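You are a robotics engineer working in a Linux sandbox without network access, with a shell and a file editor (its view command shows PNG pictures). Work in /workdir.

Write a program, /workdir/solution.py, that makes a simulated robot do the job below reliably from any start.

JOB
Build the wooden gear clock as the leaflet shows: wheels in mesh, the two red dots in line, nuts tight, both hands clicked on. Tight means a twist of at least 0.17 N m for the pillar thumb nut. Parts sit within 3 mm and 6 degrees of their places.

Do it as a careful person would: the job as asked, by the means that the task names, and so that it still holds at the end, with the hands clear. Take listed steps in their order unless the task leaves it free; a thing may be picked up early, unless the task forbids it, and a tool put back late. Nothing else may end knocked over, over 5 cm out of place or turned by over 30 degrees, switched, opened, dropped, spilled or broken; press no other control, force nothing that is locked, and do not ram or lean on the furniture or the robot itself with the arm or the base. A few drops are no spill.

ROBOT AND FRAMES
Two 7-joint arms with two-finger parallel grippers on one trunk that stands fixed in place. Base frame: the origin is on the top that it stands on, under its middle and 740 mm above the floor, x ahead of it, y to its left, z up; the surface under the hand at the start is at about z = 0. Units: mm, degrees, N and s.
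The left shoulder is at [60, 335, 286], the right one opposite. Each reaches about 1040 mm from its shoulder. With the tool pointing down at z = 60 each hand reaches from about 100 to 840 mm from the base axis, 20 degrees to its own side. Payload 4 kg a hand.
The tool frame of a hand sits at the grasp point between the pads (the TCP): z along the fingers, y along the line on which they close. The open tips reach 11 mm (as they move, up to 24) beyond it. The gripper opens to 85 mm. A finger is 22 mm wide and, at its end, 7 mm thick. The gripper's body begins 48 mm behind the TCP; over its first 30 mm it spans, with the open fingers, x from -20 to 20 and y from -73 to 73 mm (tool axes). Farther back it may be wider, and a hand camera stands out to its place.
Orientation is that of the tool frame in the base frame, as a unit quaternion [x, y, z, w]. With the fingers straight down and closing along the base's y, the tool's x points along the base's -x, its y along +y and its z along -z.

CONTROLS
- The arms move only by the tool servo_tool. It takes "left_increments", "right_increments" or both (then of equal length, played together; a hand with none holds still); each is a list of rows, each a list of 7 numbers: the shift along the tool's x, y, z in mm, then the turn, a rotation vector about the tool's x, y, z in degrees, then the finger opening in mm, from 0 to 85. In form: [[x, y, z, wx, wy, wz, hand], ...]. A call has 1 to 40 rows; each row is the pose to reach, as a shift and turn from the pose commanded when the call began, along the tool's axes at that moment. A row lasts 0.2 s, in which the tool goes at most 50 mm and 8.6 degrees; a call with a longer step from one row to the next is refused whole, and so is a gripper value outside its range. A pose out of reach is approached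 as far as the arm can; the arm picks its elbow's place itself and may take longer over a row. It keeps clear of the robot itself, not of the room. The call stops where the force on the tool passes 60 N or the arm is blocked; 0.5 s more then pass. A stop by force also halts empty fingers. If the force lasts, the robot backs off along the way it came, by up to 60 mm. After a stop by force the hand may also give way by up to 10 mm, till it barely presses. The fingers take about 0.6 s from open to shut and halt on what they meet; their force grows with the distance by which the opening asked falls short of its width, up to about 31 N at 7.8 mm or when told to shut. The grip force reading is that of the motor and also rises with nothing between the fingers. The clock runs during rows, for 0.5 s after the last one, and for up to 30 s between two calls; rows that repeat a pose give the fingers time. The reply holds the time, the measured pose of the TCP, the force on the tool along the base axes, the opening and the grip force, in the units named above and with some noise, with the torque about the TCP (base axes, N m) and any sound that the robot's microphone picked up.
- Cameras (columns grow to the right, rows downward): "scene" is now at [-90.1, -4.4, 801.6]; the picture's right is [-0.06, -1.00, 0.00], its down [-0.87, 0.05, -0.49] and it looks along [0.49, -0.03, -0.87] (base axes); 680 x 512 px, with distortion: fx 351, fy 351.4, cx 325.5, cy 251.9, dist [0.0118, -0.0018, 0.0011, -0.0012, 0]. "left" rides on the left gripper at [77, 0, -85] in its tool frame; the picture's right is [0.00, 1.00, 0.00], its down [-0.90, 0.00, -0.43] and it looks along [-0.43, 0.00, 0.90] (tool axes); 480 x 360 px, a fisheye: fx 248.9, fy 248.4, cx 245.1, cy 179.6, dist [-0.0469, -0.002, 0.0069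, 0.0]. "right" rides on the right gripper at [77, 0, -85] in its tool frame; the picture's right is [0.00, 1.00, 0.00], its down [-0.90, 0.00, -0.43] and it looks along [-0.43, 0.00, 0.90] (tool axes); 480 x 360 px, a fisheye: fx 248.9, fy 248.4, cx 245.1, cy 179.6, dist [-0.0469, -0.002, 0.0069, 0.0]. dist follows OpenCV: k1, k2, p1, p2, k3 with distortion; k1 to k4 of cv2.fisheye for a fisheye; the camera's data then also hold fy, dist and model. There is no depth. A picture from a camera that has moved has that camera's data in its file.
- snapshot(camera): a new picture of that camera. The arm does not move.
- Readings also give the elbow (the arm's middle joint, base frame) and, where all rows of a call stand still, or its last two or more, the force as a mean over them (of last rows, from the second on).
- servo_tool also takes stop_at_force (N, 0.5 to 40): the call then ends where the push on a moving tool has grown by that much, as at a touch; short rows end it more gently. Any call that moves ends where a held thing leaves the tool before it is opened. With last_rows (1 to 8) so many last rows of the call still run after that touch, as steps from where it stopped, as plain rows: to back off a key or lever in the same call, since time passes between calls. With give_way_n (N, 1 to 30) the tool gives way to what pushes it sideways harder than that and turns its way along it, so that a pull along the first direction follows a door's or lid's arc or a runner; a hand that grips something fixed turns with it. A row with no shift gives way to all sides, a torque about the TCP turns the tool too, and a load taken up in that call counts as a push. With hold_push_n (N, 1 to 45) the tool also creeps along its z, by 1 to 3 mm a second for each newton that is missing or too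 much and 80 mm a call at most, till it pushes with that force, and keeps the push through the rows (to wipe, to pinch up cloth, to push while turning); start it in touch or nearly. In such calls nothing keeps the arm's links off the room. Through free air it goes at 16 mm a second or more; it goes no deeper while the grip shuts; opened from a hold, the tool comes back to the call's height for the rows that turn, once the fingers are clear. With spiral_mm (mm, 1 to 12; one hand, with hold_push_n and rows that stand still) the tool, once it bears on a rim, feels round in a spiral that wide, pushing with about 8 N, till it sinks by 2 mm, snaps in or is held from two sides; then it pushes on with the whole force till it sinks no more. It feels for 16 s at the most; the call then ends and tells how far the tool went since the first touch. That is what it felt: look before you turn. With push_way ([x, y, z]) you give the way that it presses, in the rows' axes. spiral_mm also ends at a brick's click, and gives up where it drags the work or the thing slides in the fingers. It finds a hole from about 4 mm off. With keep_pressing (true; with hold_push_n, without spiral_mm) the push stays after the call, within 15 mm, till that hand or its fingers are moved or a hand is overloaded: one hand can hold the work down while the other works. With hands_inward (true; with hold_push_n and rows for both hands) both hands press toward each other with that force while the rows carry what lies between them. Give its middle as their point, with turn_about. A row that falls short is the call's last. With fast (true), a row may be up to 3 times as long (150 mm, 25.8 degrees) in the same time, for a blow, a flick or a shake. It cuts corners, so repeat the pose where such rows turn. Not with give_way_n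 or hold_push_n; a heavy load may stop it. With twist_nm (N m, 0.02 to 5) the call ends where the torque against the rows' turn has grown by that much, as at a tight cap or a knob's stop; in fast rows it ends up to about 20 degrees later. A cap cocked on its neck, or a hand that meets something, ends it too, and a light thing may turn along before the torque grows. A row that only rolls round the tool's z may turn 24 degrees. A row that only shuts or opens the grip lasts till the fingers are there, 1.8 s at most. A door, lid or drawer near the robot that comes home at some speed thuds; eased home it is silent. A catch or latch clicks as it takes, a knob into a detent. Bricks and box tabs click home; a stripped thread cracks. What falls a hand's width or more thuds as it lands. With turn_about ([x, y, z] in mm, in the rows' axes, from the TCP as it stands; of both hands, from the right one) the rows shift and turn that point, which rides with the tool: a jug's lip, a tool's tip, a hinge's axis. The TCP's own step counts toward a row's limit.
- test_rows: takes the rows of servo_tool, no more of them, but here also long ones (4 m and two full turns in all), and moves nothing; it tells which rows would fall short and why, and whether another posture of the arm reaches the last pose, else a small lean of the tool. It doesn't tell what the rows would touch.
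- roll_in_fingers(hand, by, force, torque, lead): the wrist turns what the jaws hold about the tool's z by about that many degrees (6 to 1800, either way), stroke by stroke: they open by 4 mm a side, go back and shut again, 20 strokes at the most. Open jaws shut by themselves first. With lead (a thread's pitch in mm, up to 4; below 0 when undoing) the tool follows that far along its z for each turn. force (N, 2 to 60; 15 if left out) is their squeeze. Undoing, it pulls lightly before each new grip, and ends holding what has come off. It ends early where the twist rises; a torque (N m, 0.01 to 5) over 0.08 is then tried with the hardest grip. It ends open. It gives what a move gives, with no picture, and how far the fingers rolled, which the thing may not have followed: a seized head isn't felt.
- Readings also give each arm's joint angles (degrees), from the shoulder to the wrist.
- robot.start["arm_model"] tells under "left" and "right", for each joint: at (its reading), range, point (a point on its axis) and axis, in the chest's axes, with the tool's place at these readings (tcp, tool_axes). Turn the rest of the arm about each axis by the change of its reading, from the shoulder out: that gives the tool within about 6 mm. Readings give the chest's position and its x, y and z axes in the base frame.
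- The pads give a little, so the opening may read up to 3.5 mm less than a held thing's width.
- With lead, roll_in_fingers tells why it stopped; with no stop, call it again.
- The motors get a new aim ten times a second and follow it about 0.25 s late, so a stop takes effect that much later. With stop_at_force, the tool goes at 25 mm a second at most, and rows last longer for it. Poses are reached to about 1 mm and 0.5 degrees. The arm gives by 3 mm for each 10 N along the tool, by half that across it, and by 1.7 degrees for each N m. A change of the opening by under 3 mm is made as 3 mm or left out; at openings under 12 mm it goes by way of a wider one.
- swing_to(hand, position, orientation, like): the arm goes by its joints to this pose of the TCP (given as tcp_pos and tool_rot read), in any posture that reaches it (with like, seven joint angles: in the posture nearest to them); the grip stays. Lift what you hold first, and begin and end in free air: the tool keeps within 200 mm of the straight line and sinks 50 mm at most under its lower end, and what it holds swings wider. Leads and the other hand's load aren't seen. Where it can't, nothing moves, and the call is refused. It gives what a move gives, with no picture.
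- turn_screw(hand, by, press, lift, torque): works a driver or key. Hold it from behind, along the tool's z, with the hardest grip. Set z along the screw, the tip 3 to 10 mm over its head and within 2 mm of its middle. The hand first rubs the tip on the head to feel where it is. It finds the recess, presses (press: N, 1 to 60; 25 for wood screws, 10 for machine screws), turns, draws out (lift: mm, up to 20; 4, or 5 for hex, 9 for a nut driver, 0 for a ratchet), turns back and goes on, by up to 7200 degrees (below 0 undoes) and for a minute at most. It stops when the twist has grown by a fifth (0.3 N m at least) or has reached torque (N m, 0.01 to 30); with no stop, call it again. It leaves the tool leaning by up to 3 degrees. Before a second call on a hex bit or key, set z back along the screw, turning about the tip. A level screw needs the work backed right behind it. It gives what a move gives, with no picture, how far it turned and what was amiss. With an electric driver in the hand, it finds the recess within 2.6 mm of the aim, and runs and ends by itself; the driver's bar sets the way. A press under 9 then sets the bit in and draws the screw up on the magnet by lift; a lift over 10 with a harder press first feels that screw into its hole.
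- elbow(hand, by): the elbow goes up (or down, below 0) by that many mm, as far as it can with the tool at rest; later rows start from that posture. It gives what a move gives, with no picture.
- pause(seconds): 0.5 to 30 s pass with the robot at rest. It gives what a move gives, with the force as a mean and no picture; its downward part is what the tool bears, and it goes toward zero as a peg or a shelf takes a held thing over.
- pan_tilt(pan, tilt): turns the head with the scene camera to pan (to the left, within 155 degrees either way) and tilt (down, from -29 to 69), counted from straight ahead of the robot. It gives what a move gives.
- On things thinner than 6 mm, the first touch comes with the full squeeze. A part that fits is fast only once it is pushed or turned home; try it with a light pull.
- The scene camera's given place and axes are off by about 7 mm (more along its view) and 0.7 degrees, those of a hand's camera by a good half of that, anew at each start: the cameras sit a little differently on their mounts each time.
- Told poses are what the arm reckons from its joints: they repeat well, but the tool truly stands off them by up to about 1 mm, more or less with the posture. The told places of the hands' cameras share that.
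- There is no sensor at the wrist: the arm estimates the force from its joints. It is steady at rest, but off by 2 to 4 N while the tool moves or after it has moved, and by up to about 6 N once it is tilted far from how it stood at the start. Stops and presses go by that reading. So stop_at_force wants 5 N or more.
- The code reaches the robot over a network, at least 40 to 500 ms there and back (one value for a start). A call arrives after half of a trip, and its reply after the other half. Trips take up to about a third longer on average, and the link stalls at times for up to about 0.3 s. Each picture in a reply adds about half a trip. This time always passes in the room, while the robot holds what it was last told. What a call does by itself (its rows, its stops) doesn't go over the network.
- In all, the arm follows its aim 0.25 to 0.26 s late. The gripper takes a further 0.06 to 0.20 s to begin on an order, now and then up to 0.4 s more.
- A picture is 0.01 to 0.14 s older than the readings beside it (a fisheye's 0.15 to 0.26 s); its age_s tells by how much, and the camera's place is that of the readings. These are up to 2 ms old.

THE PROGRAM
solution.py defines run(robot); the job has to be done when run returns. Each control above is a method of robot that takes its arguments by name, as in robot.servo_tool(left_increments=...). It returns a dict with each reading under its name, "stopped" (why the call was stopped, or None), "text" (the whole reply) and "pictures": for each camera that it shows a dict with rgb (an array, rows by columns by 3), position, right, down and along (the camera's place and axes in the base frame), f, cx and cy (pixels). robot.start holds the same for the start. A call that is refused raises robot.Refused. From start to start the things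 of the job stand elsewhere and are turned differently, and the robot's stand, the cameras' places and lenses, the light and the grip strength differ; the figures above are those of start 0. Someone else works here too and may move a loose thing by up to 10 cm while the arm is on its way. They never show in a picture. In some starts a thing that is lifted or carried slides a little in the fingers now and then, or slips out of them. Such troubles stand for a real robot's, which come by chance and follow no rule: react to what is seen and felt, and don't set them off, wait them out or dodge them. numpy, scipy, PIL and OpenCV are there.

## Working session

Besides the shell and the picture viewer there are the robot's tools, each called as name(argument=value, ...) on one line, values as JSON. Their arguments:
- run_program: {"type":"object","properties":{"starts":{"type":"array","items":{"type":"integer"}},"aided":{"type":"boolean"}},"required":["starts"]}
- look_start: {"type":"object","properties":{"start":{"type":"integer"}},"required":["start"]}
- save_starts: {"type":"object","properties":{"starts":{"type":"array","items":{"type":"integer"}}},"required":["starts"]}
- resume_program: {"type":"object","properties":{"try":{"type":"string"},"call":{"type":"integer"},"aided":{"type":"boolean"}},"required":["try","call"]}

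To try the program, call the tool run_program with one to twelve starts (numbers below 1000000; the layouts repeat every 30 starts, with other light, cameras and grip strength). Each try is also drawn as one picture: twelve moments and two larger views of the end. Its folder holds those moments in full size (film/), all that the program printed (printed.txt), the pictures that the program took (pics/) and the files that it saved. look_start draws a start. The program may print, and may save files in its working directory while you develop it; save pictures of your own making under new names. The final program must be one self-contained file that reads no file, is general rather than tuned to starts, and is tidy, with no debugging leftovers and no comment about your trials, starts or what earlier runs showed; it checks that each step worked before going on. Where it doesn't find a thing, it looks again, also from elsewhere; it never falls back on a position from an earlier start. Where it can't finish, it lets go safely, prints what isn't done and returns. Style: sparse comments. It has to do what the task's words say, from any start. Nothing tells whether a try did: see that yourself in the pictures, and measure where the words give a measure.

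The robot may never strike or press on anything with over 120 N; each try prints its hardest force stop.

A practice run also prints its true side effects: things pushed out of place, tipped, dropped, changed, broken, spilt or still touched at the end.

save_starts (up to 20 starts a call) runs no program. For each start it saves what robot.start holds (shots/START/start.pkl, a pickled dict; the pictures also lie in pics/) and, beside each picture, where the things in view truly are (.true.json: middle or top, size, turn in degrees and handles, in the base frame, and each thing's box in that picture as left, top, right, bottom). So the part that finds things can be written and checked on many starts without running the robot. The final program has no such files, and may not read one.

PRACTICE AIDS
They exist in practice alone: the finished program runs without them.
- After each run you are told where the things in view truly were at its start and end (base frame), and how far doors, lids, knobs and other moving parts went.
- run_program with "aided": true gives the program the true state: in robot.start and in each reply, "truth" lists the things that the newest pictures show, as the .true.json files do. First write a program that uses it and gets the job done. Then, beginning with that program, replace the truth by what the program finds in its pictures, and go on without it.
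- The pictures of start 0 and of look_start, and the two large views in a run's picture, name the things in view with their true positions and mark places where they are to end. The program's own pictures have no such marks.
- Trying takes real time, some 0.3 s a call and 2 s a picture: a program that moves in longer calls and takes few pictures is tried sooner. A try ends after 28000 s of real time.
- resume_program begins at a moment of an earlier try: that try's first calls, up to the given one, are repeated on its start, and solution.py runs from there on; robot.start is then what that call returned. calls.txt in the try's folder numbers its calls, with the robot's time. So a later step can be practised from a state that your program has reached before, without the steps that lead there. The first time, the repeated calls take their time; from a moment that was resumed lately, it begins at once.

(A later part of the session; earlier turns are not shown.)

```bash
cd /workdir/dev; sed -n 341,670p task.py
```

```text
        self.failed_grips.append((hand.side, pose.yaw))
        if hand.stopped and hand.pos[2] > pose.pos[2] + 4:
            raise Trouble('the fingers came down on something')
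        hand.set_gap(max(0., width - 9))
        log('closed', hand.gap, hand.pos - pose.pos, hand.force, 'J', np.round(hand.joints).astype(int).tolist())  #DBG
        if abs(hand.gap - width) > 3.5:
            raise Trouble('the fingers did not close on it')
        self.failed_grips.pop()
        hand.held, hand.held_gap, self.way_back = in_grip(seen, hand.pos, hand.axes), hand.gap, pose
        self.check_grip(hand.look(), fresh=True)
        hand.shift(UP * 25, step=5)
        return plan.target

    def check_grip(self, picture, fresh=False):
        """Follows how the part has rolled between the closing pads, and makes sure that it has not slid since."""
        hand, pictures = self.hand, [picture]
        part, wide = hand.load, hand.held.shape.radius > 40
        if not wide:
            offsets = np.arange(-12, 12.1, .5)
            scores = np.max([match(core(part), pictures, np.outer(offsets, hand.axes[:, 0]) + side * hand.axes[:, 1], .6)
                             for side in (-.7, 0, .7)], axis=0)
            near = np.where(abs(offsets) <= (4.5 if fresh else 1.5), scores, 0)
            log('   offset', offsets[scores.argmax()], scores.max(), near.max(), scores[24])  #DBG
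            if scores.max() > max(.28, 1.4 * near.max()):
                show('held', picture, [part], prior=part); log('   slid', err(part))  #DBG
                raise Trouble('it has slid in the fingers')
            if fresh and near.max() > max(SURE, 1.15 * scores[offsets == 0][0]):
                part = part.moved(offsets[near.argmax()] * hand.axes[:, 0])
        if part.shape.period and part.shape is not RING:
            part = spun(part, pictures, reach=24)
        fit = refine(part, pictures, (wide / 2, wide / 2, 0, wide, wide, 3), frame=hand.axes, reaches=(4, 3, 2, 1.5))
        log('in hand', hand.held.pos, (fit.pos - hand.load.pos) @ hand.axes, turn_vector(fit.axes @ hand.load.axes.T) @ hand.axes, fit.score, err(fit)); show('held', picture, [fit], prior=part)  #DBG
        if wide and fit.score < SURE:
            raise Trouble('it has slid in the fingers')
        hand.held = fit.within(hand.pos, hand.axes) if part.shape.period else part.within(hand.pos, hand.axes)

    def carry(self, seat):
        """Brings the held part just over its seat or rest, with a look at the plate on the way; gives the pose there."""
        hand = self.hand
        for _ in range(3):
            height = carrying_height(hand.held)
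            for pose in self.placings(hand, hand.held, seat):
                if all(hand.can_travel(p, pose.yaw, pose.pitch, height) for p in (peek_place(pose, height), pose.pos)):
                    break
            else:
                self.failed_grips.append((hand.side, self.way_back.yaw))
                raise OutOfReach('it cannot be seated as it lies in the fingers')
            hand.travel(peek_place(pose, height), pose.yaw, pose.pitch, height)
            picture = hand.look()
            if seat.depth:
                self.check_grip(picture)
            if not self.track_plate(picture, [hand.load], seat.pos if seat.depth and seat.shape is not RING else None):
                self.find_plate([picture])
                continue
            pose = pose_for(hand.held, self.goal(seat), pose.yaw, seat.period)
            if not hand.reaches(pose.pos, pose.yaw, pose.pitch):
                continue
            over = pose.pos + UP * (seat.depth + 4 if seat.depth else 14)
            hand.line(at_height(over, max(over[2], height)), pose.axes)
            hand.line(over, pose.axes, step=10)
            if not seat.depth:
                return pose
            picture, plate = hand.look(), self.plate
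            self.check_grip(picture)
            if self.track_plate(picture, [hand.load]) and apart(plate.pos, self.plate.pos) < 3:
                self.plate = self.plate if seat.shape is RING else plate
                return pose_for(hand.held, self.goal(seat), pose.yaw, seat.period)
        raise Trouble('its seat cannot be made out')

    def insert(self, seat):
        """Lowers the held part onto its seat, and stirs it home where it catches."""
        def rise():
            log('   rise', hand.load.pos - goal.pos, hand.force, bool(hand.stopped))  #DBG
            return hand.load.pos[2] - goal.pos[2]

        hand, pose = self.hand, self.carry(seat)
        goal, self.offered = self.goal(seat), True
        hand.line(pose.pos + UP * (seat.depth + 3), pose.axes, step=5)
        hand.line(pose.pos - UP * 2.5, step=1.3, stop_at_force=6)
        for radius in (1.2, 1.9, 2.6, 3.3):
            if (height := rise()) < 2.5:
                return
            hand.stir(pose, 1.2 if height < seat.depth - 4 else radius, goal.pos, seat.period / 2 if seat.mate else 0)
        if rise() > max(2.5, seat.depth - 1.5):
            raise Trouble('it does not go onto its seat')

    def set_down(self, rest):
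        hand, pose = self.hand, self.carry(rest)
        hand.line(pose.pos - 8 * UP, step=1.2, stop_at_force=5)
        log('set down', hand.load.pos - self.goal(rest).pos, hand.force, bool(hand.stopped), pose.yaw, pose.pitch)  #DBG
        goal = self.goal(rest)
        self.loose.append(Part(goal.shape, goal.pos, goal.axes, 1.))
        self.last_seen = goal.middle
        self.let_go()

    def let_go(self):
        """Opens the fingers a little and draws them up."""
        hand = self.hand
        if hand.opening < hand.gap + 3:
            hand.set_gap(min(85., hand.gap + SPARE))
        if hand.pos[2] < SAFE_HEIGHT + 8:
            hand.line(at_height(hand.aim[0], SAFE_HEIGHT + 12), step=12)

    def put_away(self):
        """Empties the hand: onto a rest, or else back where the part was taken from."""
        hand = self.hand
        for rest in self.rests(hand.held.shape) if hand.held else ():
            with suppress(Trouble):
                if hand.held and any(self.placings(hand, hand.held, rest)):
                    return self.set_down(rest)
        with suppress(Trouble):
            if hand.held:
                pose = self.way_back
                hand.travel(pose.pos + 20 * UP, pose.yaw, pose.pitch, carrying_height(hand.held))
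                hand.line(pose.pos - 6 * UP, step=1.5, stop_at_force=6)
                self.loose.append(replace(hand.load, score=1.))
        self.last_seen = hand.pos
        self.let_go()

    def bring(self, seat):
        """Puts a part onto the seat, by way of a rest where it has to be gripped anew."""
        for _ in range(4):
            part, picture = self.find(seat)
            try:
                target = self.take(part, seat, picture)
                if target is seat:
                    self.forget_sounds()
                    self.insert(seat)
                    self.last_seen = self.goal(seat).pos
                    return self.let_go()
                self.set_down(target)
            except Trouble as trouble:  #DBG
                log('   oops', trouble)  #DBG
                self.put_away()  #DBG
                raise  #DBG
            except Trouble:
                self.put_away()
                raise
        raise Trouble('no grip on it suits its seat')

    # ------------------------------------------------------------ checking and fastening

    def seated(self, seat):
        """The part as it sits on its seat, or None; in doubt it is looked at from other sides."""
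        hand, shape, fits = self.hand, seat.shape, []
        angle = dict(distance=240, slant=12) if shape is RING else dict(distance=150, slant=30, lean=20 * (shape is NUT))
        for swing in (0, 70, -140):
            picture = hand.view(self.goal(seat).middle, yaw=hand.yaw + swing, **angle)
            if not self.track_plate(picture, [self.goal(seat)]):
                self.find_plate([picture])
                continue
            fits.append(on_seat(self.goal(seat), picture))
            part = fits[-1]; log('seated?', part.pos - self.goal(seat).pos, part.tilt, wrap(part.spin - self.goal(seat).spin), part.score, err(part)); show('seated', picture, [part])  #DBG
            if fits[-1].score > SURE and self.is_home(fits[-1], seat):
                return fits[-1]
        return max((fit for fit in fits if fit.score > .25), key=lambda fit: fit.score, default=None)

    def is_home(self, part, seat):
        goal = self.goal(seat)
        turned = seat.period == 360 and abs(wrap(part.spin - goal.spin)) > 6
        return part.pos[2] < goal.pos[2] + 3 and part.tilt < 3 and not turned

    def set_mesh(self, seat):
        """Chooses the wheel's turn so that its teeth drop between those of the pinion."""
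        below = next(part for part in self.built if part.shape.drums is seat.mate.drums)
        for _ in range(3):
            pictures = [self.hand.view(self.goal(below).middle, 160, 8)]
            if self.track_plate(pictures[0]):
                break
            self.find_plate(pictures)
        pinion = refine(slide(core(self.goal(below)), pictures, 2, 1), pictures, (2, 2, 0, 0, 0, 0))
        pinion = refine(spun(replace(pinion, shape=seat.mate), pictures), pictures, (.3, .3, 0, 0, 0, 3))
        log('mate', pinion.spin, pinion.score); show('mate', pictures[0], [pinion])  #DBG
        toward = bearing(seat.pos - below.pos)
        phase = (toward + self.plate.spin - pinion.spin) / seat.mate.period
        seat.axes = turn(UP * (toward + 180 - (.5 - phase) * seat.period))

    def reach_down(self, pos, gap):
        """Brings an upright hand to where its camera looks down on `pos`."""
        for hand in sorted(self.hands, key=lambda hand: hand is not self.hand):
            for way in (180, 150, 210, 120, 240):
                yaw = bearing(pos - hand.shoulder) + hand.sign * way
                peek = peek_place(Pose(pos, tool_axes(yaw), yaw, 0), SAFE_HEIGHT + 10)
                if hand.reaches(pos, yaw, 0) and hand.reaches(peek, yaw, 0):
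                    self.use(hand)
                    if hand.can_travel(peek, yaw, 0, SAFE_HEIGHT) and hand.can_travel(pos, yaw, 0, SAFE_HEIGHT):
                        return hand.travel(peek, yaw, 0, SAFE_HEIGHT, gap=gap)
        raise OutOfReach('neither hand can get over it')

    def screw_down(self, seat, nut):
        """Runs the nut down till just short of the ring, and goes on in slow strokes till it is tight."""
        width = NUT.grip[0]
        to_go = THREAD - 45 if nut.pos[2] - self.plate.pos[2] > RING_TOP + 3 else 0
        self.reach_down(at_height(nut.pos, RING_TOP + 4.5 + tip_reach(width)), width + SPARE)
        hand = self.hand
        pictures = [hand.look()]
        nut = rated(refine(slide(nut, pictures, 4, 1), pictures, (2, 2, 0, 0, 0, 0)), pictures)
        log('nut', nut.pos, nut.score, err(nut)); show('nut', pictures[0], [nut])  #DBG
        if nut.score < .25:
            raise Trouble('it is no longer where it was')
        pos, tight = at_height(nut.pos, self.plate.pos[2] + RING_TOP + 4.5 + tip_reach(width)), False
        hand.line(at_height(pos, SAFE_HEIGHT))
        for _ in range(10):
            hand.line(pos, tool_axes(hand.yaw), step=4, gap=width + SPARE, stop_at_force=8)
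            if hand.pos[2] > pos[2] + 4:
                break
            if to_go > 10:
                reply = self.robot.roll_in_fingers(hand=hand.side, by=min(540., to_go), force=15, torque=TIGHT, lead=1.)
                hand.take_over(reply)
                to_go -= reply['fingers rolled']
                log('rolled', reply['fingers rolled'], hand.pos - pos, hand.gap, hand.stopped, nut_truth(self.robot, hand))  #DBG
                if not hand.stopped:
                    continue
            if tight := self.tighten(pos, nut):
                break
        self.let_go()
        nut = self.seated(seat)
        if not (tight and nut and nut.pos[2] - self.plate.pos[2] < RING_TOP + 3):
            raise Trouble('it has not screwed down tight')

    def tighten(self, pos, nut):
        """One slow stroke with the hardest grip; the nut is tight once its corners pry the jaws or the clock turns along."""
        hand, swings = self.hand, np.arange(-16., 4)
        yaws = bearing(pos - hand.shoulder) + hand.sign * 180 + np.arange(75., -76, -3)
        hand.travel(pos, yaws[0], 0, 0, gap=NUT.grip[0] + SPARE)
        if not self.track_plate(hand.look(), [nut]):
            return False
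        hand.set_gap(0)
        narrowest, clock, tight = hand.gap, self.clock, False
        for step in yaws[:48].reshape(-1, 3):
            hand.play([(pos, tool_axes(yaw)) for yaw in step])
            narrowest, pictures = min(narrowest, hand.gap), [hand.look()]
            swing = max(swings, key=lambda angle: match(clock.swung(pos, angle), pictures, blur=1., others=[nut])[0])
            log('   wrench', step[-1] - yaws[0], hand.gap, swing, DBG['tq'].get(hand.side), nut_truth(None, hand))  #DBG
            if tight := hand.gap > narrowest + .9 or swing < -4:
                self.plate = self.plate.swung(pos, swing)
                break
        hand.set_gap(NUT.grip[0] + SPARE)
        return tight

    @property
    def clicked(self):
        return any(hand.clicked for hand in self.hands)

    def forget_sounds(self):
        for hand in self.hands:
            hand.sounds.clear()

    def click_on(self, seat, part):
        """Presses on the hub with the finger tips, harder and harder, until it snaps."""
        gap = 2 * seat.shape.rims[1][0] + 2.5
        top = part.pos[2] + seat.shape.height + tip_reach(gap)
        self.reach_down(at_height(part.pos, top), gap)
        hand = self.hand
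        if not self.track_plate(hand.look(), [part]):
            raise Trouble('the clock is no longer where it was')
        pos = at_height(self.goal(seat).pos, top)
        hand.line(pos + 14 * UP)
        hand.line(pos + 3 * UP, step=3, stop_at_force=8)
        for force in (14, 24, 38):
            hand.shift(-UP * (6 + .35 * force), step=1, stop_at_force=force)
            log('pressed', force, hand.pos - pos, hand.force, bool(hand.stopped), hand.sounds)  #DBG
            hand.line(at_height(hand.aim[0], top + 2))
            if self.clicked:
                break
        self.let_go()
        if not self.clicked:
            raise Trouble('it has not clicked on')

    # ------------------------------------------------------------ the steps

    def attempt(self, seat):
        part = self.seated(seat) if self.offered else None
        if not (part and self.is_home(part, seat)):
            self.loose += [part] if part else []
            if seat.mate:
                self.set_mesh(seat)
            self.bring(seat)
            part = self.seated(seat)
        if not part:
            raise Trouble('it has not stayed on its seat')
        if not self.is_home(part, seat):
            raise Trouble('it has not gone home')
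        if seat.shape is NUT:
            self.screw_down(seat, part)
        elif seat.shape in POINTERS and not self.clicked:
            self.click_on(seat, part)
        z = RING_TOP if seat.shape is NUT else seat.pos[2] - (seat.shape in POINTERS)
        self.built.append(upright(seat.shape, at_height(seat.pos, z), part.spin - self.plate.spin))

    def build(self):
        while self.todo:
            seat, self.failed_grips, self.last_seen, self.offered = self.todo[0], [], None, False
            self.forget_sounds()
            checkpoint(self)  #DBG
            for attempt in range(1, ATTEMPTS + 1):
                try:
                    self.attempt(seat)
                    break
                except Trouble as trouble:
                    log('TROUBLE', seat.shape.name, trouble)  #DBG
                    if attempt == MAX_TRIES: attempt = ATTEMPTS  #DBG
                    if attempt == ATTEMPTS:
                        raise Trouble(f'{seat.shape.name}: {trouble}') from None
            log('DONE', seat.shape.name)  #DBG
            self.todo.pop(0)


def run(robot):
    robot = Spy(robot)  #DBG
    job = Job(robot)
    try:
        if not restore(job):  #DBG
            job.survey()
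        job.build()
    except (Trouble, robot.Refused) as trouble:
        print(f'Stopped. {trouble}.')
    for move_clear in (job.put_away, *[hand.park for hand in job.hands]):
        try:
            move_clear()
        except (Trouble, robot.Refused) as trouble:
            print(f'Could not move clear: {trouble}.')
    if job.todo:
        print('Not fitted:', ', '.join(seat.shape.name for seat in job.todo) + '.')
    else:
        print('The clock is built.')
```

```bash
cd /workdir/dev; cat vision.py
```

```text
# ---------------------------------------------------------------- seeing

SURE, PLAIN = .4, .52
GRID = 1.5
GROUND = np.stack(np.meshgrid(np.arange(40, 640, GRID), np.arange(-640, 640, GRID), 0), -1)[:, :, 0].astype(np.float32)


def gripper_boxes(gap):
    """The fingers and what lies behind them, as (low, high) corners in the tool frame."""
    tip, half = tip_reach(gap), gap / 2
    finger = [([-11, half, tip - 38], [11, half + 7.2, tip]),
              ([-8, half + 2, tip - 38], [8, half + 11, tip - 7]),
              ([-14, half + 2, tip - 58], [14, half + 16, tip - 35]),
              ([-14, half + 2, tip - 58], [14, half + 31, tip - 42]),
              ([-20, 0, -110], [20, max(52, half + 31), min(-48, tip - 55)])]
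    boxes = np.array(finger, float)
    return np.vstack([boxes, np.sort(boxes * [1, -1, 1], axis=1), [[[-38, -43, -160], [38, 43, -72]]]])


def sample(image, uv):
    shape = uv.shape[:-1]
    uv = uv.astype(np.float32).reshape(-1, shape[-1], 2)
    values = cv2.remap(image, uv, None, cv2.INTER_LINEAR, borderMode=cv2.BORDER_REPLICATE)
    return values.reshape(*shape, *image.shape[2:])


def grain(rgb, blur):
    """Per pixel, how clearly an edge runs there, as the cosine and sine of twice its normal's angle."""
    tone = np.log(cv2.GaussianBlur(rgb, (0, 0), blur) + 25)
    tone += 1.5 * (tone - tone.mean(2, keepdims=True))
    dv, du = np.gradient(tone, axis=(0, 1))
    uu, vv, uv = (du * du).sum(2), (dv * dv).sum(2), (du * dv).sum(2)
    scale = .7 * (uu + vv) + .6 * cv2.GaussianBlur(uu + vv, (0, 0), 1.5 * blur + 1) + (.045 / (blur + .7)) ** 2
    return np.dstack([(uu - vv) / scale, 2 * uv / scale]).astype(np.float32)


class Picture:
    """A picture from a hand's fisheye camera."""

    def __init__(self, data, hand):
        self.rgb = np.asarray(data['rgb'], np.float32)
        self.focal = np.array([data['f'], data['fy']], float)
        self.centre = np.array([data['cx'], data['cy']], float)
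        self.bend = [*data['dist'][::-1], 1]
        axes = Rotation.from_matrix(np.array([data['right'], data['down'], data['along']]).T).as_matrix()
        self.told = np.array(data['position'], float), axes
        self.hand = hand
        self.tool = hand.pos, hand.axes, hand.gap
        self.fields = {}
        tag_picture(self)  #DBG

    @cached_property
    def grey(self):
        """The log colour of a mid grey, with the cast taken from the grey finger pads."""
        gap = self.tool[2]
        pads = self.pads().point([[11, side * (gap / 2 + 4.4), tip_reach(gap) - back]
                                  for side in (1, -1) for back in range(12, 33, 4)])
        cast = np.median(np.log(sample(self.rgb, self.project(pads)) + 10), axis=0)
        return cast - cast.mean() + np.median(np.log(self.rgb[20:200:4, 60:420:4] + 10).mean(2))

    def camera(self, mount=None):
        """The camera's place and axes, corrected by how it really sits on the hand."""
        mount = self.hand.mount if mount is None else mount
        place, axes = self.told
        return place + axes @ mount[:3], axes @ turn(mount[3:])

    @property
    def eye(self):
        return self.camera()[0]

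    def project(self, points, mount=None):
        place, axes = self.camera(mount)
        local = (points - place) @ axes
        flat = local[..., :2]
        radius = np.sqrt((flat ** 2).sum(-1)) + 1e-9
        angle = np.arctan2(radius, local[..., 2])
        return flat * (angle * np.polyval(self.bend, angle ** 2) / radius)[..., None] * self.focal + self.centre

    def shows(self, points, others=()):
        (pos, axes, gap), eye = self.tool, self.eye
        local = ((points - pos) @ axes)[:, None, None]
        boxes = gripper_boxes(gap) + [[-1, -.3, -1], [1, .3, 1]]
        ends = (boxes - local) / ((eye - pos) @ axes - local + 1e-9)
        seen = self.covers(self.project(points))
        seen &= ~(np.maximum(ends.min(2).max(2), 0) < np.minimum(ends.max(2).min(2), 1)).any(1)
        for other in others:
            seen &= ~other.hides(points, eye)
        return seen

    @cached_property
    def matt(self):
        """The picture with its brightness evened out, so that highlights on brass make no edges."""
        rgb = self.rgb + 15
        return rgb * (110 / rgb.mean(2, keepdims=True)) ** .75 - 15

    def colours(self, shape):
        return self.matt if shape.tint == YELLOW else self.rgb

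    def grain(self, shape, blur):
        blur = min((.8, 1.4, 2.4, 4.), key=lambda b: abs(math.log(b / blur)))
        key = blur, shape.tint == YELLOW
        if key not in self.fields:
            self.fields[key] = grain(self.colours(shape), blur)
        return self.fields[key]

    def plan(self, z):
        """The work area at height z as seen from straight above, and where the picture covers it."""
        uv = self.project(GROUND + np.float32(z * UP))
        return sample(self.rgb, uv), self.covers(uv)

    def covers(self, uv):
        inside = ((uv > 5) & (uv < np.array(self.rgb.shape[1::-1]) - 6)).all(-1)
        return inside & (np.linalg.norm(uv - self.centre, axis=-1) < 240)

    def trace(self, part, others=()):
        """The part's visible edge points, with their normals and lengths in the picture."""
        points, along = part.outline(self.eye)
        seen = self.shows(points, [part, *others]) | (part.shape is PADS)
        points, along = points[seen], along[seen]
        step = self.project(points + along / 2) - self.project(points - along / 2)
        return points, unit(step)[:, ::-1] * [1, -1], np.linalg.norm(step, axis=1)

    def pads(self):
        return Part(PADS, *self.tool[:2])

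    def pixels_per_mm(self, point):
        return self.focal[0] / np.linalg.norm(point - self.eye)

    def nearest_edges(self, shape, points, normals, reach):
        """Where the picture has an edge beside each point, and how much to trust it."""
        offsets = np.arange(-reach - 2, reach + 2.01, .5)
        line = self.project(points)[:, None] + offsets[:, None] * normals[:, None]
        beside = normals[:, None, ::-1] * [.8, -.8]
        profile = sum(sample(self.colours(shape), line + side * beside) for side in (-1, 0, 1)) / 3
        slope = 2 * np.linalg.norm(gaussian_filter1d(profile, 1.3, axis=1, order=1), axis=2)[:, 3:-3]
        offsets, before, here, after = offsets[4:-4], slope[:, :-2], slope[:, 1:-1], slope[:, 2:]
        merit = np.where((here >= before) & (here > after), np.sqrt(here) * np.exp(-(offsets / reach) ** 2), 0)
        best = np.arange(len(points)), merit.argmax(1)
        offset = offsets[best[1]] + .25 * (before - after)[best] / np.minimum((before + after - 2 * here)[best], -1e-6)
        trust = np.where(merit[best] > 0, here[best] ** 2 / (here[best] ** 2 + 25), 0)
        return self.project(points) + np.clip(offset, -reach, reach)[:, None] * normals, trust


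def match(part, pictures, shifts=np.zeros((1, 3)), blur=.5, others=()):
    """How well the part's edges fit the pictures at each of the shifts; near 0 for no likeness."""
    total, length = np.zeros(len(shifts)), 0.
    for picture in pictures:
        points, normals, lengths = picture.trace(part, others)
        if len(points) < 8:
            continue
        field = picture.grain(part.shape, blur * picture.pixels_per_mm(part.middle))
        doubled = np.c_[normals[:, 0] ** 2 - normals[:, 1] ** 2, 2 * normals[:, 0] * normals[:, 1]]
        total += (sample(field, picture.project(points + shifts[:, None])) * doubled).sum(2) @ lengths
        length += lengths.sum()
    return total / (length + 25)


def marks_match(part, pictures):
    """How well the marks alone fit, as a round rim may belong to another thing."""
    bare = replace(part.shape, rims=[], drums=[replace(drum, smooth=False) for drum in part.shape.drums])
    return match(replace(part, shape=bare), pictures)[0]


def lattice(reach, step, ways=np.eye(3)[:2]):
    ticks = np.arange(-(reach // step), reach // step + 1) * step
    return np.stack(np.meshgrid(*[ticks] * len(ways)), -1).reshape(-1, len(ways)) @ ways


def slide(part, pictures, reach, step, others=(), ways=np.eye(3)[:2]):
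    """The part shifted to where it fits best."""
    shifts = lattice(reach, step, ways)
    scores = match(part, pictures, shifts, step * .6, others)
    return replace(part.moved(shifts[scores.argmax()]), score=scores.max())


def refine(part, pictures, slack, others=(), frame=np.eye(3), reaches=(3, 2, 1.5), mount_slack=0.):
    """Fits the part to the edges. `slack` is how far it may be off: three shifts and three turns in `frame`.

    With `mount_slack`, the camera's seat on the hand is fitted as well.
    """
    hand = pictures[0].hand
    slack = np.r_[slack, np.zeros(6) + mount_slack]
    free, state = np.flatnonzero(slack), np.zeros(12)
    mount = hand.mount

    def placed(x):
        return part.moved(frame @ x[:3], frame @ x[3:6])

    def misses(x):
        now = placed(x)
        return np.concatenate([((picture.project((pads or now).point(local), mount + x[6:]) - found) * normals).sum(1)
                               for picture, pads, local, normals, found, _ in pairs])

    for reach in reaches:
        pairs = []
        for picture in pictures:
            for pads in [None, picture.pads()] if slack[6:].any() else [None]:
                now = pads or placed(state)
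                points, normals, lengths = picture.trace(now, others)
                if len(points) >= 8:
                    found, trust = picture.nearest_edges(now.shape, points, normals, 1.5 if pads else reach)
                    pairs.append((picture, pads, (points - now.pos) @ now.axes, normals, found, trust * lengths.clip(0, 3)))
        if not pairs:
            return replace(part, score=0.)
        trust, miss = np.concatenate([pair[-1] for pair in pairs]), misses(state)
        slopes = np.array([misses(state + .01 * np.eye(12)[i]) - miss for i in free]).T * 100
        step = np.zeros(len(free))
        for spread in reach * np.array([.6, .4, .3, .25, .25]):
            weighted = slopes.T * trust / (1 + ((miss + slopes @ step) / spread) ** 2)
            step = -np.linalg.solve(weighted @ slopes + np.diag(slack[free] ** -2.),
                                    weighted @ miss + state[free] / slack[free] ** 2)
        state[free] += step
        hand.mount = mount + state[6:]
    part = placed(state)
    return replace(part, score=match(part, pictures, others=others)[0])


MOUNT_SLACK = (4, 4, 4, .6, .6, .6)


def seat_camera(picture):
    """Finds how the camera sits on the hand from where it sees the open fingers."""
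    hand, axes = picture.hand, picture.told[1]
    pads = picture.pads()
    for reach, step in ((16, 2), (2, .5)):
        pads = slide(pads, [picture], reach, step, ways=axes.T)
    hand.mount = hand.mount - np.r_[(pads.pos - picture.pads().pos) @ axes, 0, 0, 0]
    return refine(picture.pads(), [picture], np.zeros(6), reaches=(2.5, 2, 1.5, 1.5), mount_slack=MOUNT_SLACK).score


def peaks(field, least, count):
    top = (field >= cv2.dilate(field, np.ones((9, 9)))) & (field > least)
    return GROUND[top][np.argsort(-field[top])[:count]].astype(float)


def round_faces(shape, pictures, floor):
    """Places where the first of the shape's rims, and those level with it, may be."""
    z = shape.rims[0][1]
    reach = round(shape.rims[0][0] / GRID) + 3
    u, v = np.meshgrid(*[np.arange(-reach, reach + 1) * GRID] * 2)
    band = sum(np.exp(-((np.hypot(u, v) - r) / 1.2) ** 2) for r, level in shape.rims if level == z)
    twice = 2 * np.arctan2(v, u)
    total = weight = 0
    for picture in pictures:
        rgb, covered = picture.plan(floor + z)
        field = grain(rgb, .7) * covered[..., None]
        total = total + sum(cv2.filter2D(field[..., i], -1, band * wave(twice) / band.sum())
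                            for i, wave in enumerate((np.cos, np.sin)))
        weight = weight + covered
    return [upright(shape, at_height(p, floor)) for p in peaks(np.float32(total / np.sqrt(weight + .5)), .2, 6)]


def tinted_spots(shape, picture):
    rgb, covered = picture.plan(20)
    tone = cv2.GaussianBlur(np.log(rgb + 25) @ np.float32(shape.tint), (0, 0), 1.5)
    standout = cv2.morphologyEx(tone, cv2.MORPH_TOPHAT, np.ones((21, 21)))
    return peaks(cv2.GaussianBlur(standout, (0, 0), 3) * covered, .12, 5) + 20 * UP


def material_share(part, picture, others=()):
    """How much of the part's visible surface has the colour that it should."""
    shares = []
    for material, radius, z in part.shape.skin:
        points = part.point(circle(radius, z)[:, :3])
        points = points[picture.shows(points, [part, *others])]
        if len(points) > 3:
            red, green, blue = (np.log(sample(picture.rgb, picture.project(points)) + 10) - picture.grey).T
            traits = np.array([red - green, green - blue, (red + green + blue) / 3]).T
            low, high = np.array(material).T
            shares.append(np.exp(-(((traits - traits.clip(low, high)) / [.05, .06, .2]) ** 2).sum(1)).mean())
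    return (2 * np.mean(shares) + min(shares)) / 3 if shares else 0.


def rated(part, pictures, others=()):
    share = max(material_share(part, picture, others) for picture in pictures) if part.shape.skin else 1.
    return replace(part, score=match(part, pictures, others=others)[0] * (.35 + .65 * min(1., share / .7)))


def nearest_views(pictures, point, count=3):
    showing = [picture for picture in pictures if picture.shows(point[None])[0]] or pictures
    return sorted(showing, key=lambda picture: np.linalg.norm(picture.eye - point))[:count]


def spun(part, pictures, others=(), reach=180.):
    """The part spun about its axis to where its marks fit, and its dot looks red."""
    def merit(turned):
        reds = [0.]
        for picture in pictures if part.shape.dot else ():
            dot = turned.point([part.shape.dot])
            if picture.shows(dot, [turned, *others])[0]:
                reds.append((np.log(sample(picture.rgb, picture.project(dot))[0] + 10) - picture.grey) @ RED)
        return match(turned, pictures[:2], blur=.8, others=others)[0] + .25 * max(reds)

    reach = min(reach, part.shape.period // 4 * 2 + 2)
    return max((part.moved(0, part.axes[:, 2] * angle) for angle in np.arange(-reach, reach, 2.)), key=merit)


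def settle(part, pictures, others=(), slack=(3, 3, 4, 2, 2, 2), reach=4):
    """The part fitted to the pictures from a guess that is a few millimetres off and turned anyhow."""
    slack = np.array(slack, float)
    fitted = refine(slide(core(part), pictures, reach, 1, others), pictures, slack, others)
    if part.shape.marks:
        fitted = refine(spun(replace(fitted, shape=part.shape), pictures, others), pictures, slack, others)
    return rated(fitted, pictures, others)


def level_or_leaning(guess, pictures, others=()):
    """The part standing near the guess: level, unless a lean fits clearly better."""
    level = upright(guess.shape, guess.middle - UP * guess.shape.height / 2, guess.spin)
    level = replace(slide(core(level), pictures, 10.5, 1.5, others, np.eye(3)), shape=guess.shape)
    level = settle(level, pictures, others, (3, 3, 4, 0, 0, 2), reach=2)
    leaning = rated(refine(level, pictures, (3, 3, 4, 10, 10, 2), others, reaches=(4, 3, 2, 1.5)), pictures, others)
    return leaning if leaning.tilt > 3 and leaning.score > level.score + .04 else level


def distinct(parts):
    """The best of each group of parts that claim the same place, best first."""
    kept = []
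    for part in sorted(parts, key=lambda p: -p.score):
        if all(apart(part.middle, other.middle) > 14 for other in kept):
            kept.append(part)
    return kept


def standing(shape, pictures, others=()):
    plain = replace(shape, marks=())
    guesses = [guess for floor in shape.floors for guess in round_faces(plain, pictures, floor)]
    guesses = distinct(settle(guess, nearest_views(pictures, guess.middle), others) for guess in guesses)
    return [settle(replace(guess, shape=shape), nearest_views(pictures, guess.middle), others) for guess in guesses[:5]]


def lying(shape, pictures, spot, eye, others=()):
    """The best fit of the shape on its side, somewhere on the ray from `eye` through `spot`."""
    radius, guesses = (shape.radius + shape.drums[-1].radius) / 2, []
    plain = replace(shape, marks=())
    for floor in shape.floors:
        middle = eye + (spot - eye) * (eye[2] - floor - radius) / (eye[2] - spot[2])
        views = nearest_views(pictures, middle)
        for angle in range(0, 180 if shape.lying_tilt == 90 else 360, 20):
            axes = turn([0, 0, angle]) @ turn([0, shape.lying_tilt, 0])
            guesses.append((slide(Part(plain, middle - axes[:, 2] * shape.height / 2, axes), views, 9, 1.5, others), views))
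    fits = []
    for rank, (guess, views) in enumerate(sorted(guesses, key=lambda guess: -guess[0].score)[:6]):
        for dip in (0, 24, -24) if rank < 3 else (0,):
            fit = guess.moved(0, unit(np.cross(UP, guess.axes[:, 2])) * dip)
            fit = slide(fit, views, 6, 1.5, others, np.eye(3)) if dip else fit
            fits.append(rated(refine(fit, views, (4, 4, 6, 25, 25, 25), others, reaches=(5, 4, 3, 2, 1.5)), views, others))
    return replace(max(fits, key=lambda fit: fit.score), shape=shape)


def fallen(shape, pictures, others=()):
    """Fits of the shape on its side, wherever its colour stands out and no known part explains that."""
    found, explained = [], [other.middle for other in others]
    for picture in pictures if shape.tint else ():
        for spot in tinted_spots(shape, picture):
            if all(np.linalg.norm(np.cross(unit(spot - picture.eye), p - picture.eye)) > 14 for p in explained):
                found.append(lying(shape, pictures, spot, picture.eye, others))
                explained += [found[-1].middle] if found[-1].score > SURE else []
    return distinct(found)
```

```bash
cd /workdir/dev; cat dbg.py | head -150; cat off.py; cat shown.py; ls ../runs | tail -15
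```

```text
# ---- development only
import base64, pickle, time, traceback
DBG = dict(call=CALL0, t=0., truth=[], n=0, t0=time.time())
NAMES = {'back plate': 'walnut back plate', 'arbor pin': 'brass arbor pin', 'thumb nut': 'pillar thumb nut',
         'short hand': 'short black pointer', 'long hand': 'long black pointer'}


def fmt(x):
    if isinstance(x, (float, np.floating)):
        return '%.2f' % x if abs(x) < 10 else '%.1f' % x
    if isinstance(x, (np.ndarray, list, tuple)):
        return '[' + ' '.join(fmt(v) for v in x) + ']'
    return str(x)


def log(*a):
    with open('log.txt', 'a') as f:
        f.write('%d %.0fs ' % (DBG['call'], DBG['t']) + ' '.join(fmt(x) for x in a) + '\n')


def err(part):
    name = NAMES.get(part.shape.name, part.shape.name)
    T = [t for t in DBG['truth'] if t['name'] == name]
    if not T:
        return ''
    mid = part.point([0, 0, 35]) if 'plate' in name else part.point([{'short hand': 17, 'long hand': 33}.get(part.shape.name, 0), 0, part.shape.height / 2])
    t = min(T, key=lambda t: np.linalg.norm(mid - t['centre']))
    return 'ERR' + fmt((mid - t['centre']).round(1)) + ' T%d' % t['tilt'] + (' S%.1f' % wrap(part.spin - t['yaw'] - 90, part.shape.period) if part.shape.period else '')


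def nut_truth(robot, hand):
    if not DBG['truth']:
        return ''
    robot and robot.snapshot(camera=hand.side)
    return [(t['centre'], t['yaw']) for t in DBG['truth'] if ('nut' in t['name'] and apart(t['centre'], hand.pos) < 30) or 'plate' in t['name']]


def tag_picture(p):
    p.call = DBG['call']
    DBG.setdefault('pics', {})[p.call] = dict(side=p.hand.side, tool=p.tool, truth=DBG['truth'])


def packed(p):
    return p and (p.shape.name, p.pos, p.axes, p.score)


def show(tag, p, parts, others=(), centre=None, prior=None):
    DBG.setdefault('cases', []).append(dict(tag=tag, call=p.call, mount=p.hand.mount.copy(), part=packed(parts[0]), prior=packed(prior), others=[packed(o) for o in others], built=[packed(b) for b in DBG['job'].built]))
    with open('cases.pkl', 'wb') as f:
        pickle.dump((DBG['pics'], DBG['cases']), f)
    c = p.project(parts[0].middle if centre is None else centre)
    r = 14 if centre is not None else max(14, parts[0].shape.radius, parts[0].shape.height / 2)
    half = float(np.clip(1.6 * r * p.pixels_per_mm(parts[0].middle), 35, 200))
    zoom = 160 / half
    M = np.array([[zoom, 0, zoom * (half - c[0])], [0, zoom, zoom * (half - c[1])]], float)
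    im = cv2.warpAffine((255 * (p.rgb / 255) ** .8).astype(np.uint8), M, (320, 320), flags=cv2.INTER_CUBIC)
    for q in parts:
        for u, v in p.project(p.trace(q, others)[0]) @ M[:, :2].T + M[:, 2]:
            if 0 <= u < 319 and 0 <= v < 319:
                im[int(v):int(v) + 2, int(u):int(u) + 2] = (0, 255, 255)
    im = np.ascontiguousarray(im[::-1, ::-1, ::-1])
    DBG['n'] += 1
    cv2.putText(im, '%d %s %.2f' % (DBG['call'], tag, parts[0].score), (4, 14), 0, .5, (0, 255, 255))
    DBG.setdefault('ims', []).append((DBG['call'], tag, cv2.imencode('.jpg', im)[1].tobytes()))
    with open('shown.pkl', 'wb') as f:
        pickle.dump(DBG['ims'], f)


class Spy:
    def __init__(self, robot):
        self.robot, self.start, self.Refused = robot, robot.start, robot.Refused
        DBG['truth'] = robot.start.get('truth', [])

    def __getattr__(self, name):
        def call(**kw):
            DBG['call'] += 1
            try:
                o = getattr(self.robot, name)(**kw)
            except self.Refused as e:
                log('REFUSED', name, e)
                raise
            DBG['t'] = o.get('time', DBG['t'])
            if name == 'servo_tool':
                DBG['tq'] = {s: o[s + '_wrist_torque'][2] for s in ('left', 'right')}
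            if name == 'snapshot':
                DBG['truth'] = o.get('truth', [])
            if name == 'test_rows':
                if 'fall short' in o['text']:
                    log('   ~', o['text'][o['text'].rfind('(row'):][:70].replace('\n', ' '))
            else:
                extra = [l for l in o['text'].splitlines() if l.startswith('heard') or 'short' in l[:60] or (l.startswith('stopped') and 'stop_at_force' not in kw)]
                if extra:
                    log('   !', name, ' | '.join(extra)[:260])
            return o
        return call


SHAPES = {s.name: s for s in (PLATE, CANNON, PIN, PINION, MINUTE_WHEEL, HOUR_WHEEL, PILLAR, RING, NUT, SHORT_HAND, LONG_HAND)}


def checkpoint(job):
    pack = lambda p: (p.shape.name, p.pos.tolist(), p.axes.tolist(), float(p.score))
    state = dict(plate=pack(job.plate), levels={k: float(v) for k, v in job.levels.items()}, done=len(SEATS) - len(job.todo), built=[pack(p) for p in job.built],
                 loose=[pack(p) for p in job.loose], mounts=[h.mount.tolist() for h in job.hands], parked=[h.parked for h in job.hands], hand=job.hands.index(job.hand))
    with open('states.txt', 'a') as f:
        f.write('%d %r\n' % (DBG['call'], state))
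    log('== step', state['done'], job.todo[0].shape.name, 'real %.0f' % (time.time() - DBG['t0']))
    if state['done'] >= STOP_AT:
        raise Trouble('dev stop')


def restore(job):
    DBG['job'] = job
    if not STATE:
        return False
    unpack = lambda p: Part(SHAPES[p[0]], np.array(p[1]), np.array(p[2]), p[3])
    job.plate, job.levels, job.todo = unpack(STATE['plate']), STATE['levels'], SEATS[STATE['done']:]
    job.built, job.loose = [unpack(p) for p in STATE['built']], [unpack(p) for p in STATE['loose']]
    for h, m, k in zip(job.hands, STATE['mounts'], STATE['parked']):
        h.mount, h.parked = np.array(m), k
    job.hand = job.hands[STATE.get('hand', int(STATE['parked'][0]))]
    return True
# offline helpers on top of the solution's modules
import glob, json, os, pickle, types, sys
os.environ.setdefault('OMP_NUM_THREADS','1')
for _m in ('head','shapes','vision','motion','grips','task'): exec(compile(open(f'/workdir/dev/{_m}.py').read(),_m,'exec'))
STATE,CALL0,STOP_AT,MAX_TRIES=None,0,99,6
exec(open('/workdir/dev/dbg.py').read())
def tag_picture(p): pass
def show(*a,**k): pass
def say(*a): print(' '.join(fmt(x) for x in a))
def log(*a):
    if os.environ.get('V'): say(*a)
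from tl import load, save, grid, gam
class FH:
    def __init__(s, side): s.side = side; s.mount = np.zeros(6)
CT = np.array([[0, 1, 0], [-.9026, 0, -.4305], [-.4305, 0, .9026]]).T
def pic(f, hand, gap=85.):
    d = load(f); u,_,vt=np.linalg.svd(np.array([d['right'],d['down'],d['along']]).T); A = u@vt @ CT.T
    hand.pos, hand.axes, hand.gap = d['position'] - A @ CAMERA_PLACE, A, gap
    p = Picture(d, hand); p.name = f.split('/')[-1][:-4]; return p
def rundir(run): return sorted(glob.glob(f'/workdir/runs/{run}*'))[0]
def pics(run, hand, a=1, b=9999, gap=85.):
    fs=sorted(glob.glob(f'{rundir(run)}/pics/*_{hand.side}.png'), key=lambda f: int(f.split('/')[-1].split('_')[0]))
    return [pic(f, hand, gap) for f in fs if a<=int(f.split('/')[-1].split('_')[0])<=b]
def unpack(p): return p and Part(SHAPES[p[0]],np.array(p[1]),np.array(p[2]),p[3])
class Run:
    def __init__(s,run):
        s.dir=rundir(run); s.name=os.path.basename(s.dir); s.meta,s.cases=pickle.load(open(s.dir+'/cases.pkl','rb'))
        for c in s.cases:
            c['part'],c['prior']=unpack(c['part']),unpack(c['prior']); c['built']=[unpack(b) for b in c['built']]; c['others']=[unpack(o) for o in c['others']]
            c['others']=[replace(o,shape=joined(c['built'])) if o.shape is PLATE else o for o in c['others']]
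        fs=sorted(glob.glob(s.dir+'/pics/*.png'),key=lambda f:int(f.split('/')[-1].split('_')[0])); ks=sorted(s.meta); s.files={}
        J=[(f,np.array(json.load(open(f[:-4]+'.json'))['position'])) for f in fs]; i=0
        for k in ks:
            m=s.meta[k]; e=m['tool'][0]+m['tool'][1]@CAMERA_PLACE
            d=[np.linalg.norm(j[1]-e) for j in J[i:i+14]]
            n=next((n for n,x in enumerate(d) if x<4),int(np.argmin(d)))
            if d[n]>4: print('loose match',k,d[n])
            s.files[k]=J[i+n][0]; i+=n+1
        s.mounts={s.meta[c['call']]['side']:c['mount'] for c in s.cases}
    def pic(s,call):
        m=s.meta[call]; h=FH(m['side']); h.mount=s.mounts.get(h.side,np.zeros(6)).copy(); h.pos,h.axes,h.gap=m['tool']
        p=Picture(load(s.files[call]),h); p.call=call; DBG['truth']=m['truth']; return p
def overlay(p, parts, centre=None, half=40, zoom=4, others=(), g=.8, draw=True, text=''):
    c = p.project(parts[0].middle if centre is None else centre) if half else np.array([240, 180])
    hx, hy = (half, half) if half else (240, 180)
    M = np.array([[zoom, 0, zoom * (hx - c[0])], [0, zoom, zoom * (hy - c[1])]], float)
    im = cv2.warpAffine(gam(p.rgb, g), M, (int(2 * hx * zoom), int(2 * hy * zoom)), flags=cv2.INTER_CUBIC)
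    for q in parts if draw else []:
        pts = p.trace(q, [o for o in list(parts) + list(others) if o is not q])[0]
        for u, v in p.project(pts) @ M[:, :2].T + M[:, 2]:
            if 0 <= v < im.shape[0] - 1 and 0 <= u < im.shape[1] - 1: im[int(round(v)), int(round(u))] = (0, 255, 255)
            if zoom >= 3: cv2.circle(im, (int(round(u)), int(round(v))), 1, (0, 255, 255), -1)
    im=np.ascontiguousarray(im[::-1, ::-1]); cv2.putText(im,text,(4,14),0,.5,(255,255,0)); return im
def fake_job(start=0):
    st=pickle.load(open(f'/workdir/shots/{start}/start.pkl','rb')); st.setdefault('stopped',None); st.setdefault('text','')
    job=Job(types.SimpleNamespace(start=st))
    for h in job.hands:
        h.pos,h.axes=np.array([330.,h.sign*470,360]),tool_axes(h.sign*90); h.aim=h.pos,h.axes; h.joints=[h.sign*25,5,0,95,0,80,115]
    return job
np.set_printoptions(precision=2, suppress=True, linewidth=170)
# usage: shown.py RUN from to [ncols] [tags]
import sys,glob,pickle,cv2,numpy as np
from tl import grid
d=sorted(glob.glob(f'/workdir/runs/{sys.argv[1]}*'))[0]; a,b=int(sys.argv[2]),int(sys.argv[3]); n=int(sys.argv[4]) if len(sys.argv)>4 else 5
tags=sys.argv[5].split(',') if len(sys.argv)>5 else None
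ims=[cv2.imdecode(np.frombuffer(x,np.uint8),1) for c,t,x in pickle.load(open(d+'/shown.pkl','rb')) if a<=c<=b and (not tags or t in tags)]
cv2.imwrite('/workdir/v/a.png',grid(ims,n)); print(len(ims))
027_start61
028_start40
029_start61
030_start31
030_start34
030_start38
030_start43
030_start45
030_start47
030_start48
030_start53
030_start55
030_start56
030_start63
030_start80
```

```bash
cd /workdir/runs; grep -n "== step 1" 030_start45/log.txt; sed -n '/== step 1/,$p' 030_start45/log.txt | cut -c1-190 | head -70
```

```text
41:118 168s == step 1 arbor pin real 1051
118 168s == step 1 arbor pin real 1051
126 174s    stock arbor pin [172.5 264.0 -0.00] 124.0 0.41 ERR[-4.50 10.0 -14.0] T127
133 193s    ~ (row 3: the arm would meet the robot's body; short by 15.0 mm and 0.0 
134 193s    ~ (row 3: the arm would meet the robot's body; short by 17.0 mm and 2.0 
135 193s    ~ (row 2: the arm would meet the other arm; short by 11.0 mm and 1.0 deg
139 196s inspected right arbor pin [192.2 255.1 25.8] 126.1 0.05 0.54 [0.23 0.54] ERR[1.00 -0.10 1.40] T127
140 196s    ~ (row 1: the arm would meet the robot's body; short by 21.0 mm and 7.0 
140 196s    oops the right hand cannot get at it
142 199s TROUBLE arbor pin the right hand cannot get at it
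150 205s inspected right arbor pin [192.3 255.1 25.3] 126.0 0.12 0.53 [0.32 0.53] ERR[1.10 -0.10 0.90] T127
151 205s    ~ (row 1: the arm would meet the robot's body; short by 13.0 mm and 4.0 
151 205s    oops the right hand cannot get at it
153 208s TROUBLE arbor pin the right hand cannot get at it
161 215s inspected right arbor pin [192.4 255.1 25.6] 126.5 0.14 0.53 [0.33 0.53] ERR[1.30 -0.10 1.10] T127
162 215s    ~ (row 1: the arm would meet the robot's body; short by 13.0 mm and 4.0 
162 215s    oops the right hand cannot get at it
164 218s TROUBLE arbor pin the right hand cannot get at it
174 230s inspected left arbor pin [192.0 255.5 25.0] 126.4 0.17 0.55 [0.33 0.55] ERR[0.70 0.40 0.50] T127
174 230s    oops the left hand cannot get at it
176 234s TROUBLE arbor pin the left hand cannot get at it
186 247s inspected right arbor pin [192.7 255.1 25.9] 126.0 0.00 0.52 [0.26 0.52] ERR[1.40 -0.10 1.50] T127
187 247s    ~ (row 1: the arm would meet the robot's body; short by 21.0 mm and 6.0 
187 247s    oops the right hand cannot get at it
189 250s TROUBLE arbor pin the right hand cannot get at it
199 263s inspected left arbor pin [191.4 255.5 19.9] 126.0 0.04 0.57 [0.34 0.57] ERR[0.10 0.40 -4.50] T127
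199 263s    oops the left hand cannot get at it
201 267s TROUBLE arbor pin the left hand cannot get at it
```

```bash
cd /workdir/runs; sed -n '/== step 1/,$p' 030_start80/log.txt | cut -c1-190 | head -60
```

```text
118 200s == step 1 arbor pin real 1094
128 217s inspected right arbor pin [264.2 252.0 23.8] 102.6 -80.4 0.59 [0.29 0.59] ERR[0.10 0.20 0.90] T99
129 217s grip right 309.6 [264.0 273.1 40.4] -89.5 -25 to rest T101
136 227s hover [0.06 -0.24 0.84] 0.53 ERR[0.10 -0.00 1.80] T99
138 232s closed 9.60 [-0.38 0.08 0.12] [1.70 -1.00 1.10] J [50 53 -29 91 35 20 -4]
140 233s    offset 1.00 0.36 0.36 0.32
140 233s in hand [-26.3 0.00 6.20] [0.01 -0.62 -0.00] [-0.00 0.00 2.53] 0.43 ERR[-0.30 -0.00 1.80] T99
144 237s    ! servo_tool stopped in row 1 (right hand): the held thing left the tool; the commanded pose is now the measured one
144 237s    oops it slipped out of the fingers
146 240s TROUBLE arbor pin it slipped out of the fingers
156 254s    stock arbor pin [267.2 284.9 23.0] 78.3 0.45 ERR[-0.80 1.90 4.00] T99
164 272s inspected left arbor pin [269.1 266.8 24.2] 100.1 -75.1 0.53 [0.23 0.53] ERR[-0.80 1.10 2.10] T99
164 272s    oops the left hand cannot get at it
166 276s TROUBLE arbor pin the left hand cannot get at it
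176 292s inspected right arbor pin [269.8 265.8 23.3] 100.3 -76.2 0.55 [0.28 0.55] ERR[-0.30 0.10 1.10] T99
176 292s    oops the right hand cannot get at it
178 296s TROUBLE arbor pin the right hand cannot get at it
188 312s inspected left arbor pin [269.1 266.6 24.2] 97.6 -73.0 0.51 [0.22 0.51 0.13 0.11 0.16 0.17 0.15 0.12 0.10 0.10 0.08] ERR[-0.90 1.10 2.80] T99
188 312s    oops the left hand cannot get at it
190 324s TROUBLE arbor pin the left hand cannot get at it
200 339s inspected right arbor pin [269.9 265.5 22.1] 99.0 -79.4 0.55 [0.25 0.55] ERR[-0.30 -0.10 0.40] T99
200 339s    oops the right hand cannot get at it
202 344s TROUBLE arbor pin the right hand cannot get at it
212 359s inspected left arbor pin [269.2 266.6 23.8] 99.1 -79.3 0.51 [0.22 0.51 0.16 0.00 0.07 0.18 0.17 0.16 0.12 0.10 0.09] ERR[-0.80 1.00 2.00] T99
212 359s    oops the left hand cannot get at it
214 372s TROUBLE arbor pin the left hand cannot get at it
```

```bash
cd /workdir/dev; cat t16.py; cat tl.py | head -40; ls ../runs/030_start80 ../runs/030_start80/film | head -40
```

```text
from t14 import *
LY=pickle.load(open('lying.pkl','rb'))
def report(job,part,seat):
    for h in job.hands:
        t=time.time(); P=job.plans(h,part,seat)
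        if not P: print('   ',h.side,'none %.1fs'%(time.time()-t)); continue
        p=P[0]; held=in_grip(p.part,p.pose.pos,p.pose.axes); q=next(job.placings(h,held,p.target))
        print('   ',h.side,'c%.0f y%.0f p%.0f'%(p.cost,p.pose.yaw,p.pose.pitch),p.pose.pos,'held',held.pos,'->','seat' if p.target is seat else 'rest T%.0f'%p.target.tilt,job.goal(p.target).pos,'y%.0f p%.0f'%(q.yaw,q.pitch),'%.1fs'%(time.time()-t))
for run,pk in LY.items():
    n=int(run.split('start')[1]); job=fake_job(n); L=layout(n); job.plate=L[0]; part=unpack(pk)
    i=[s.shape for s in SEATS].index(part.shape); 
    job.built=[upright(s.shape,s.pos,0) for s in SEATS[:i]]
    job.loose=[p for p in L[1:] if p.shape not in [s.shape for s in SEATS[:i]] and p.tilt<40]
    print(run,part.middle,part.tilt); report(job,part,SEATS[i])
    if n==15:
        part=part.moved(0,unit(np.cross(UP,part.axes[:,2]))*7.5); print(part.tilt,part.bottom); report(job,part,SEATS[i])
    if n==1:
        for a in range(30,180,30): print(' turned',a); report(job,part.moved(0,UP*a),SEATS[i])
import json, glob, pickle, numpy as np, cv2
def load(f):
    d=json.load(open(f[:-4]+'.json'))
    for k in ('position','right','down','along','dist'): d[k]=np.array(d[k],float)
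    d['rgb']=cv2.imread(f)[:,:,::-1].copy()
    return d
def axes(c): return np.array([c['right'],c['down'],c['along']])
def proj(c,P):
    q=(np.asarray(P,float)-c['position'])@axes(c).T
    x,y,z=q[...,0],q[...,1],q[...,2]
    k=c['dist']
    if c['model']=='fisheye':
        r=np.hypot(x,y)+1e-9; t=np.arctan2(r,z); t2=t*t
        s=t*(1+t2*(k[0]+t2*(k[1]+t2*(k[2]+t2*k[3]))))/r
        u,v=x*s,y*s
    else:
        x,y=x/z,y/z; r2=x*x+y*y; s=1+r2*(k[0]+r2*(k[1]+r2*k[4]))
        u=x*s+2*k[2]*x*y+k[3]*(r2+2*x*x); v=y*s+k[2]*(r2+2*y*y)+2*k[3]*x*y
    return np.stack([c['f']*u+c['cx'],c['fy']*v+c['cy']],-1)
def ray(c,uv):
    K=np.array([[c['f'],0,c['cx']],[0,c['fy'],c['cy']],[0,0,1]])
    p=np.array(uv,float).reshape(-1,1,2)
    n=(cv2.fisheye.undistortPoints(p,K,c['dist']) if c['model']=='fisheye' else cv2.undistortPoints(p,K,c['dist'])).reshape(-1,2)
    d=np.c_[n,np.ones(len(n))]@axes(c)
    return d/np.linalg.norm(d,axis=1,keepdims=True)
def tri(obs):
    A=np.zeros((3,3));b=np.zeros(3)
    for c,uv in obs:
        d=ray(c,uv)[0];M=np.eye(3)-np.outer(d,d);A+=M;b+=M@c['position']
    return np.linalg.solve(A,b)
def warp(c,o,ex,ey,w,h,res,interp=cv2.INTER_CUBIC):
    u,v=np.meshgrid(np.arange(int(w*res))/res,np.arange(int(h*res))/res)
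    m=proj(c,np.array(o)+u[...,None]*np.array(ex)+v[...,None]*np.array(ey)).astype(np.float32)
    return cv2.remap(c['rgb'],m[...,0],m[...,1],interp)
def top(c,x,y,z,half,res):
    return warp(c,[x+half,y+half,z],[0,-1,0],[-1,0,0],2*half,2*half,res)
def save(f,im): cv2.imwrite(f,np.ascontiguousarray(im[:,:,::-1]))
def grid(ims,n):
    ims=list(ims)
    while len(ims)%n: ims.append(np.zeros_like(ims[0]))
../runs/030_start80:
calls.txt
cases.pkl
film
film.png
log.txt
pics
printed.txt
shown.pkl
solution.py
states.txt

../runs/030_start80/film:
00_0s.png
01_20s.png
02_43s.png
03_65s.png
04_82s.png
05_107s.png
06_164s.png
07_193s.png
08_232s.png
09_281s.png
10_329s.png
11_376s.png
```

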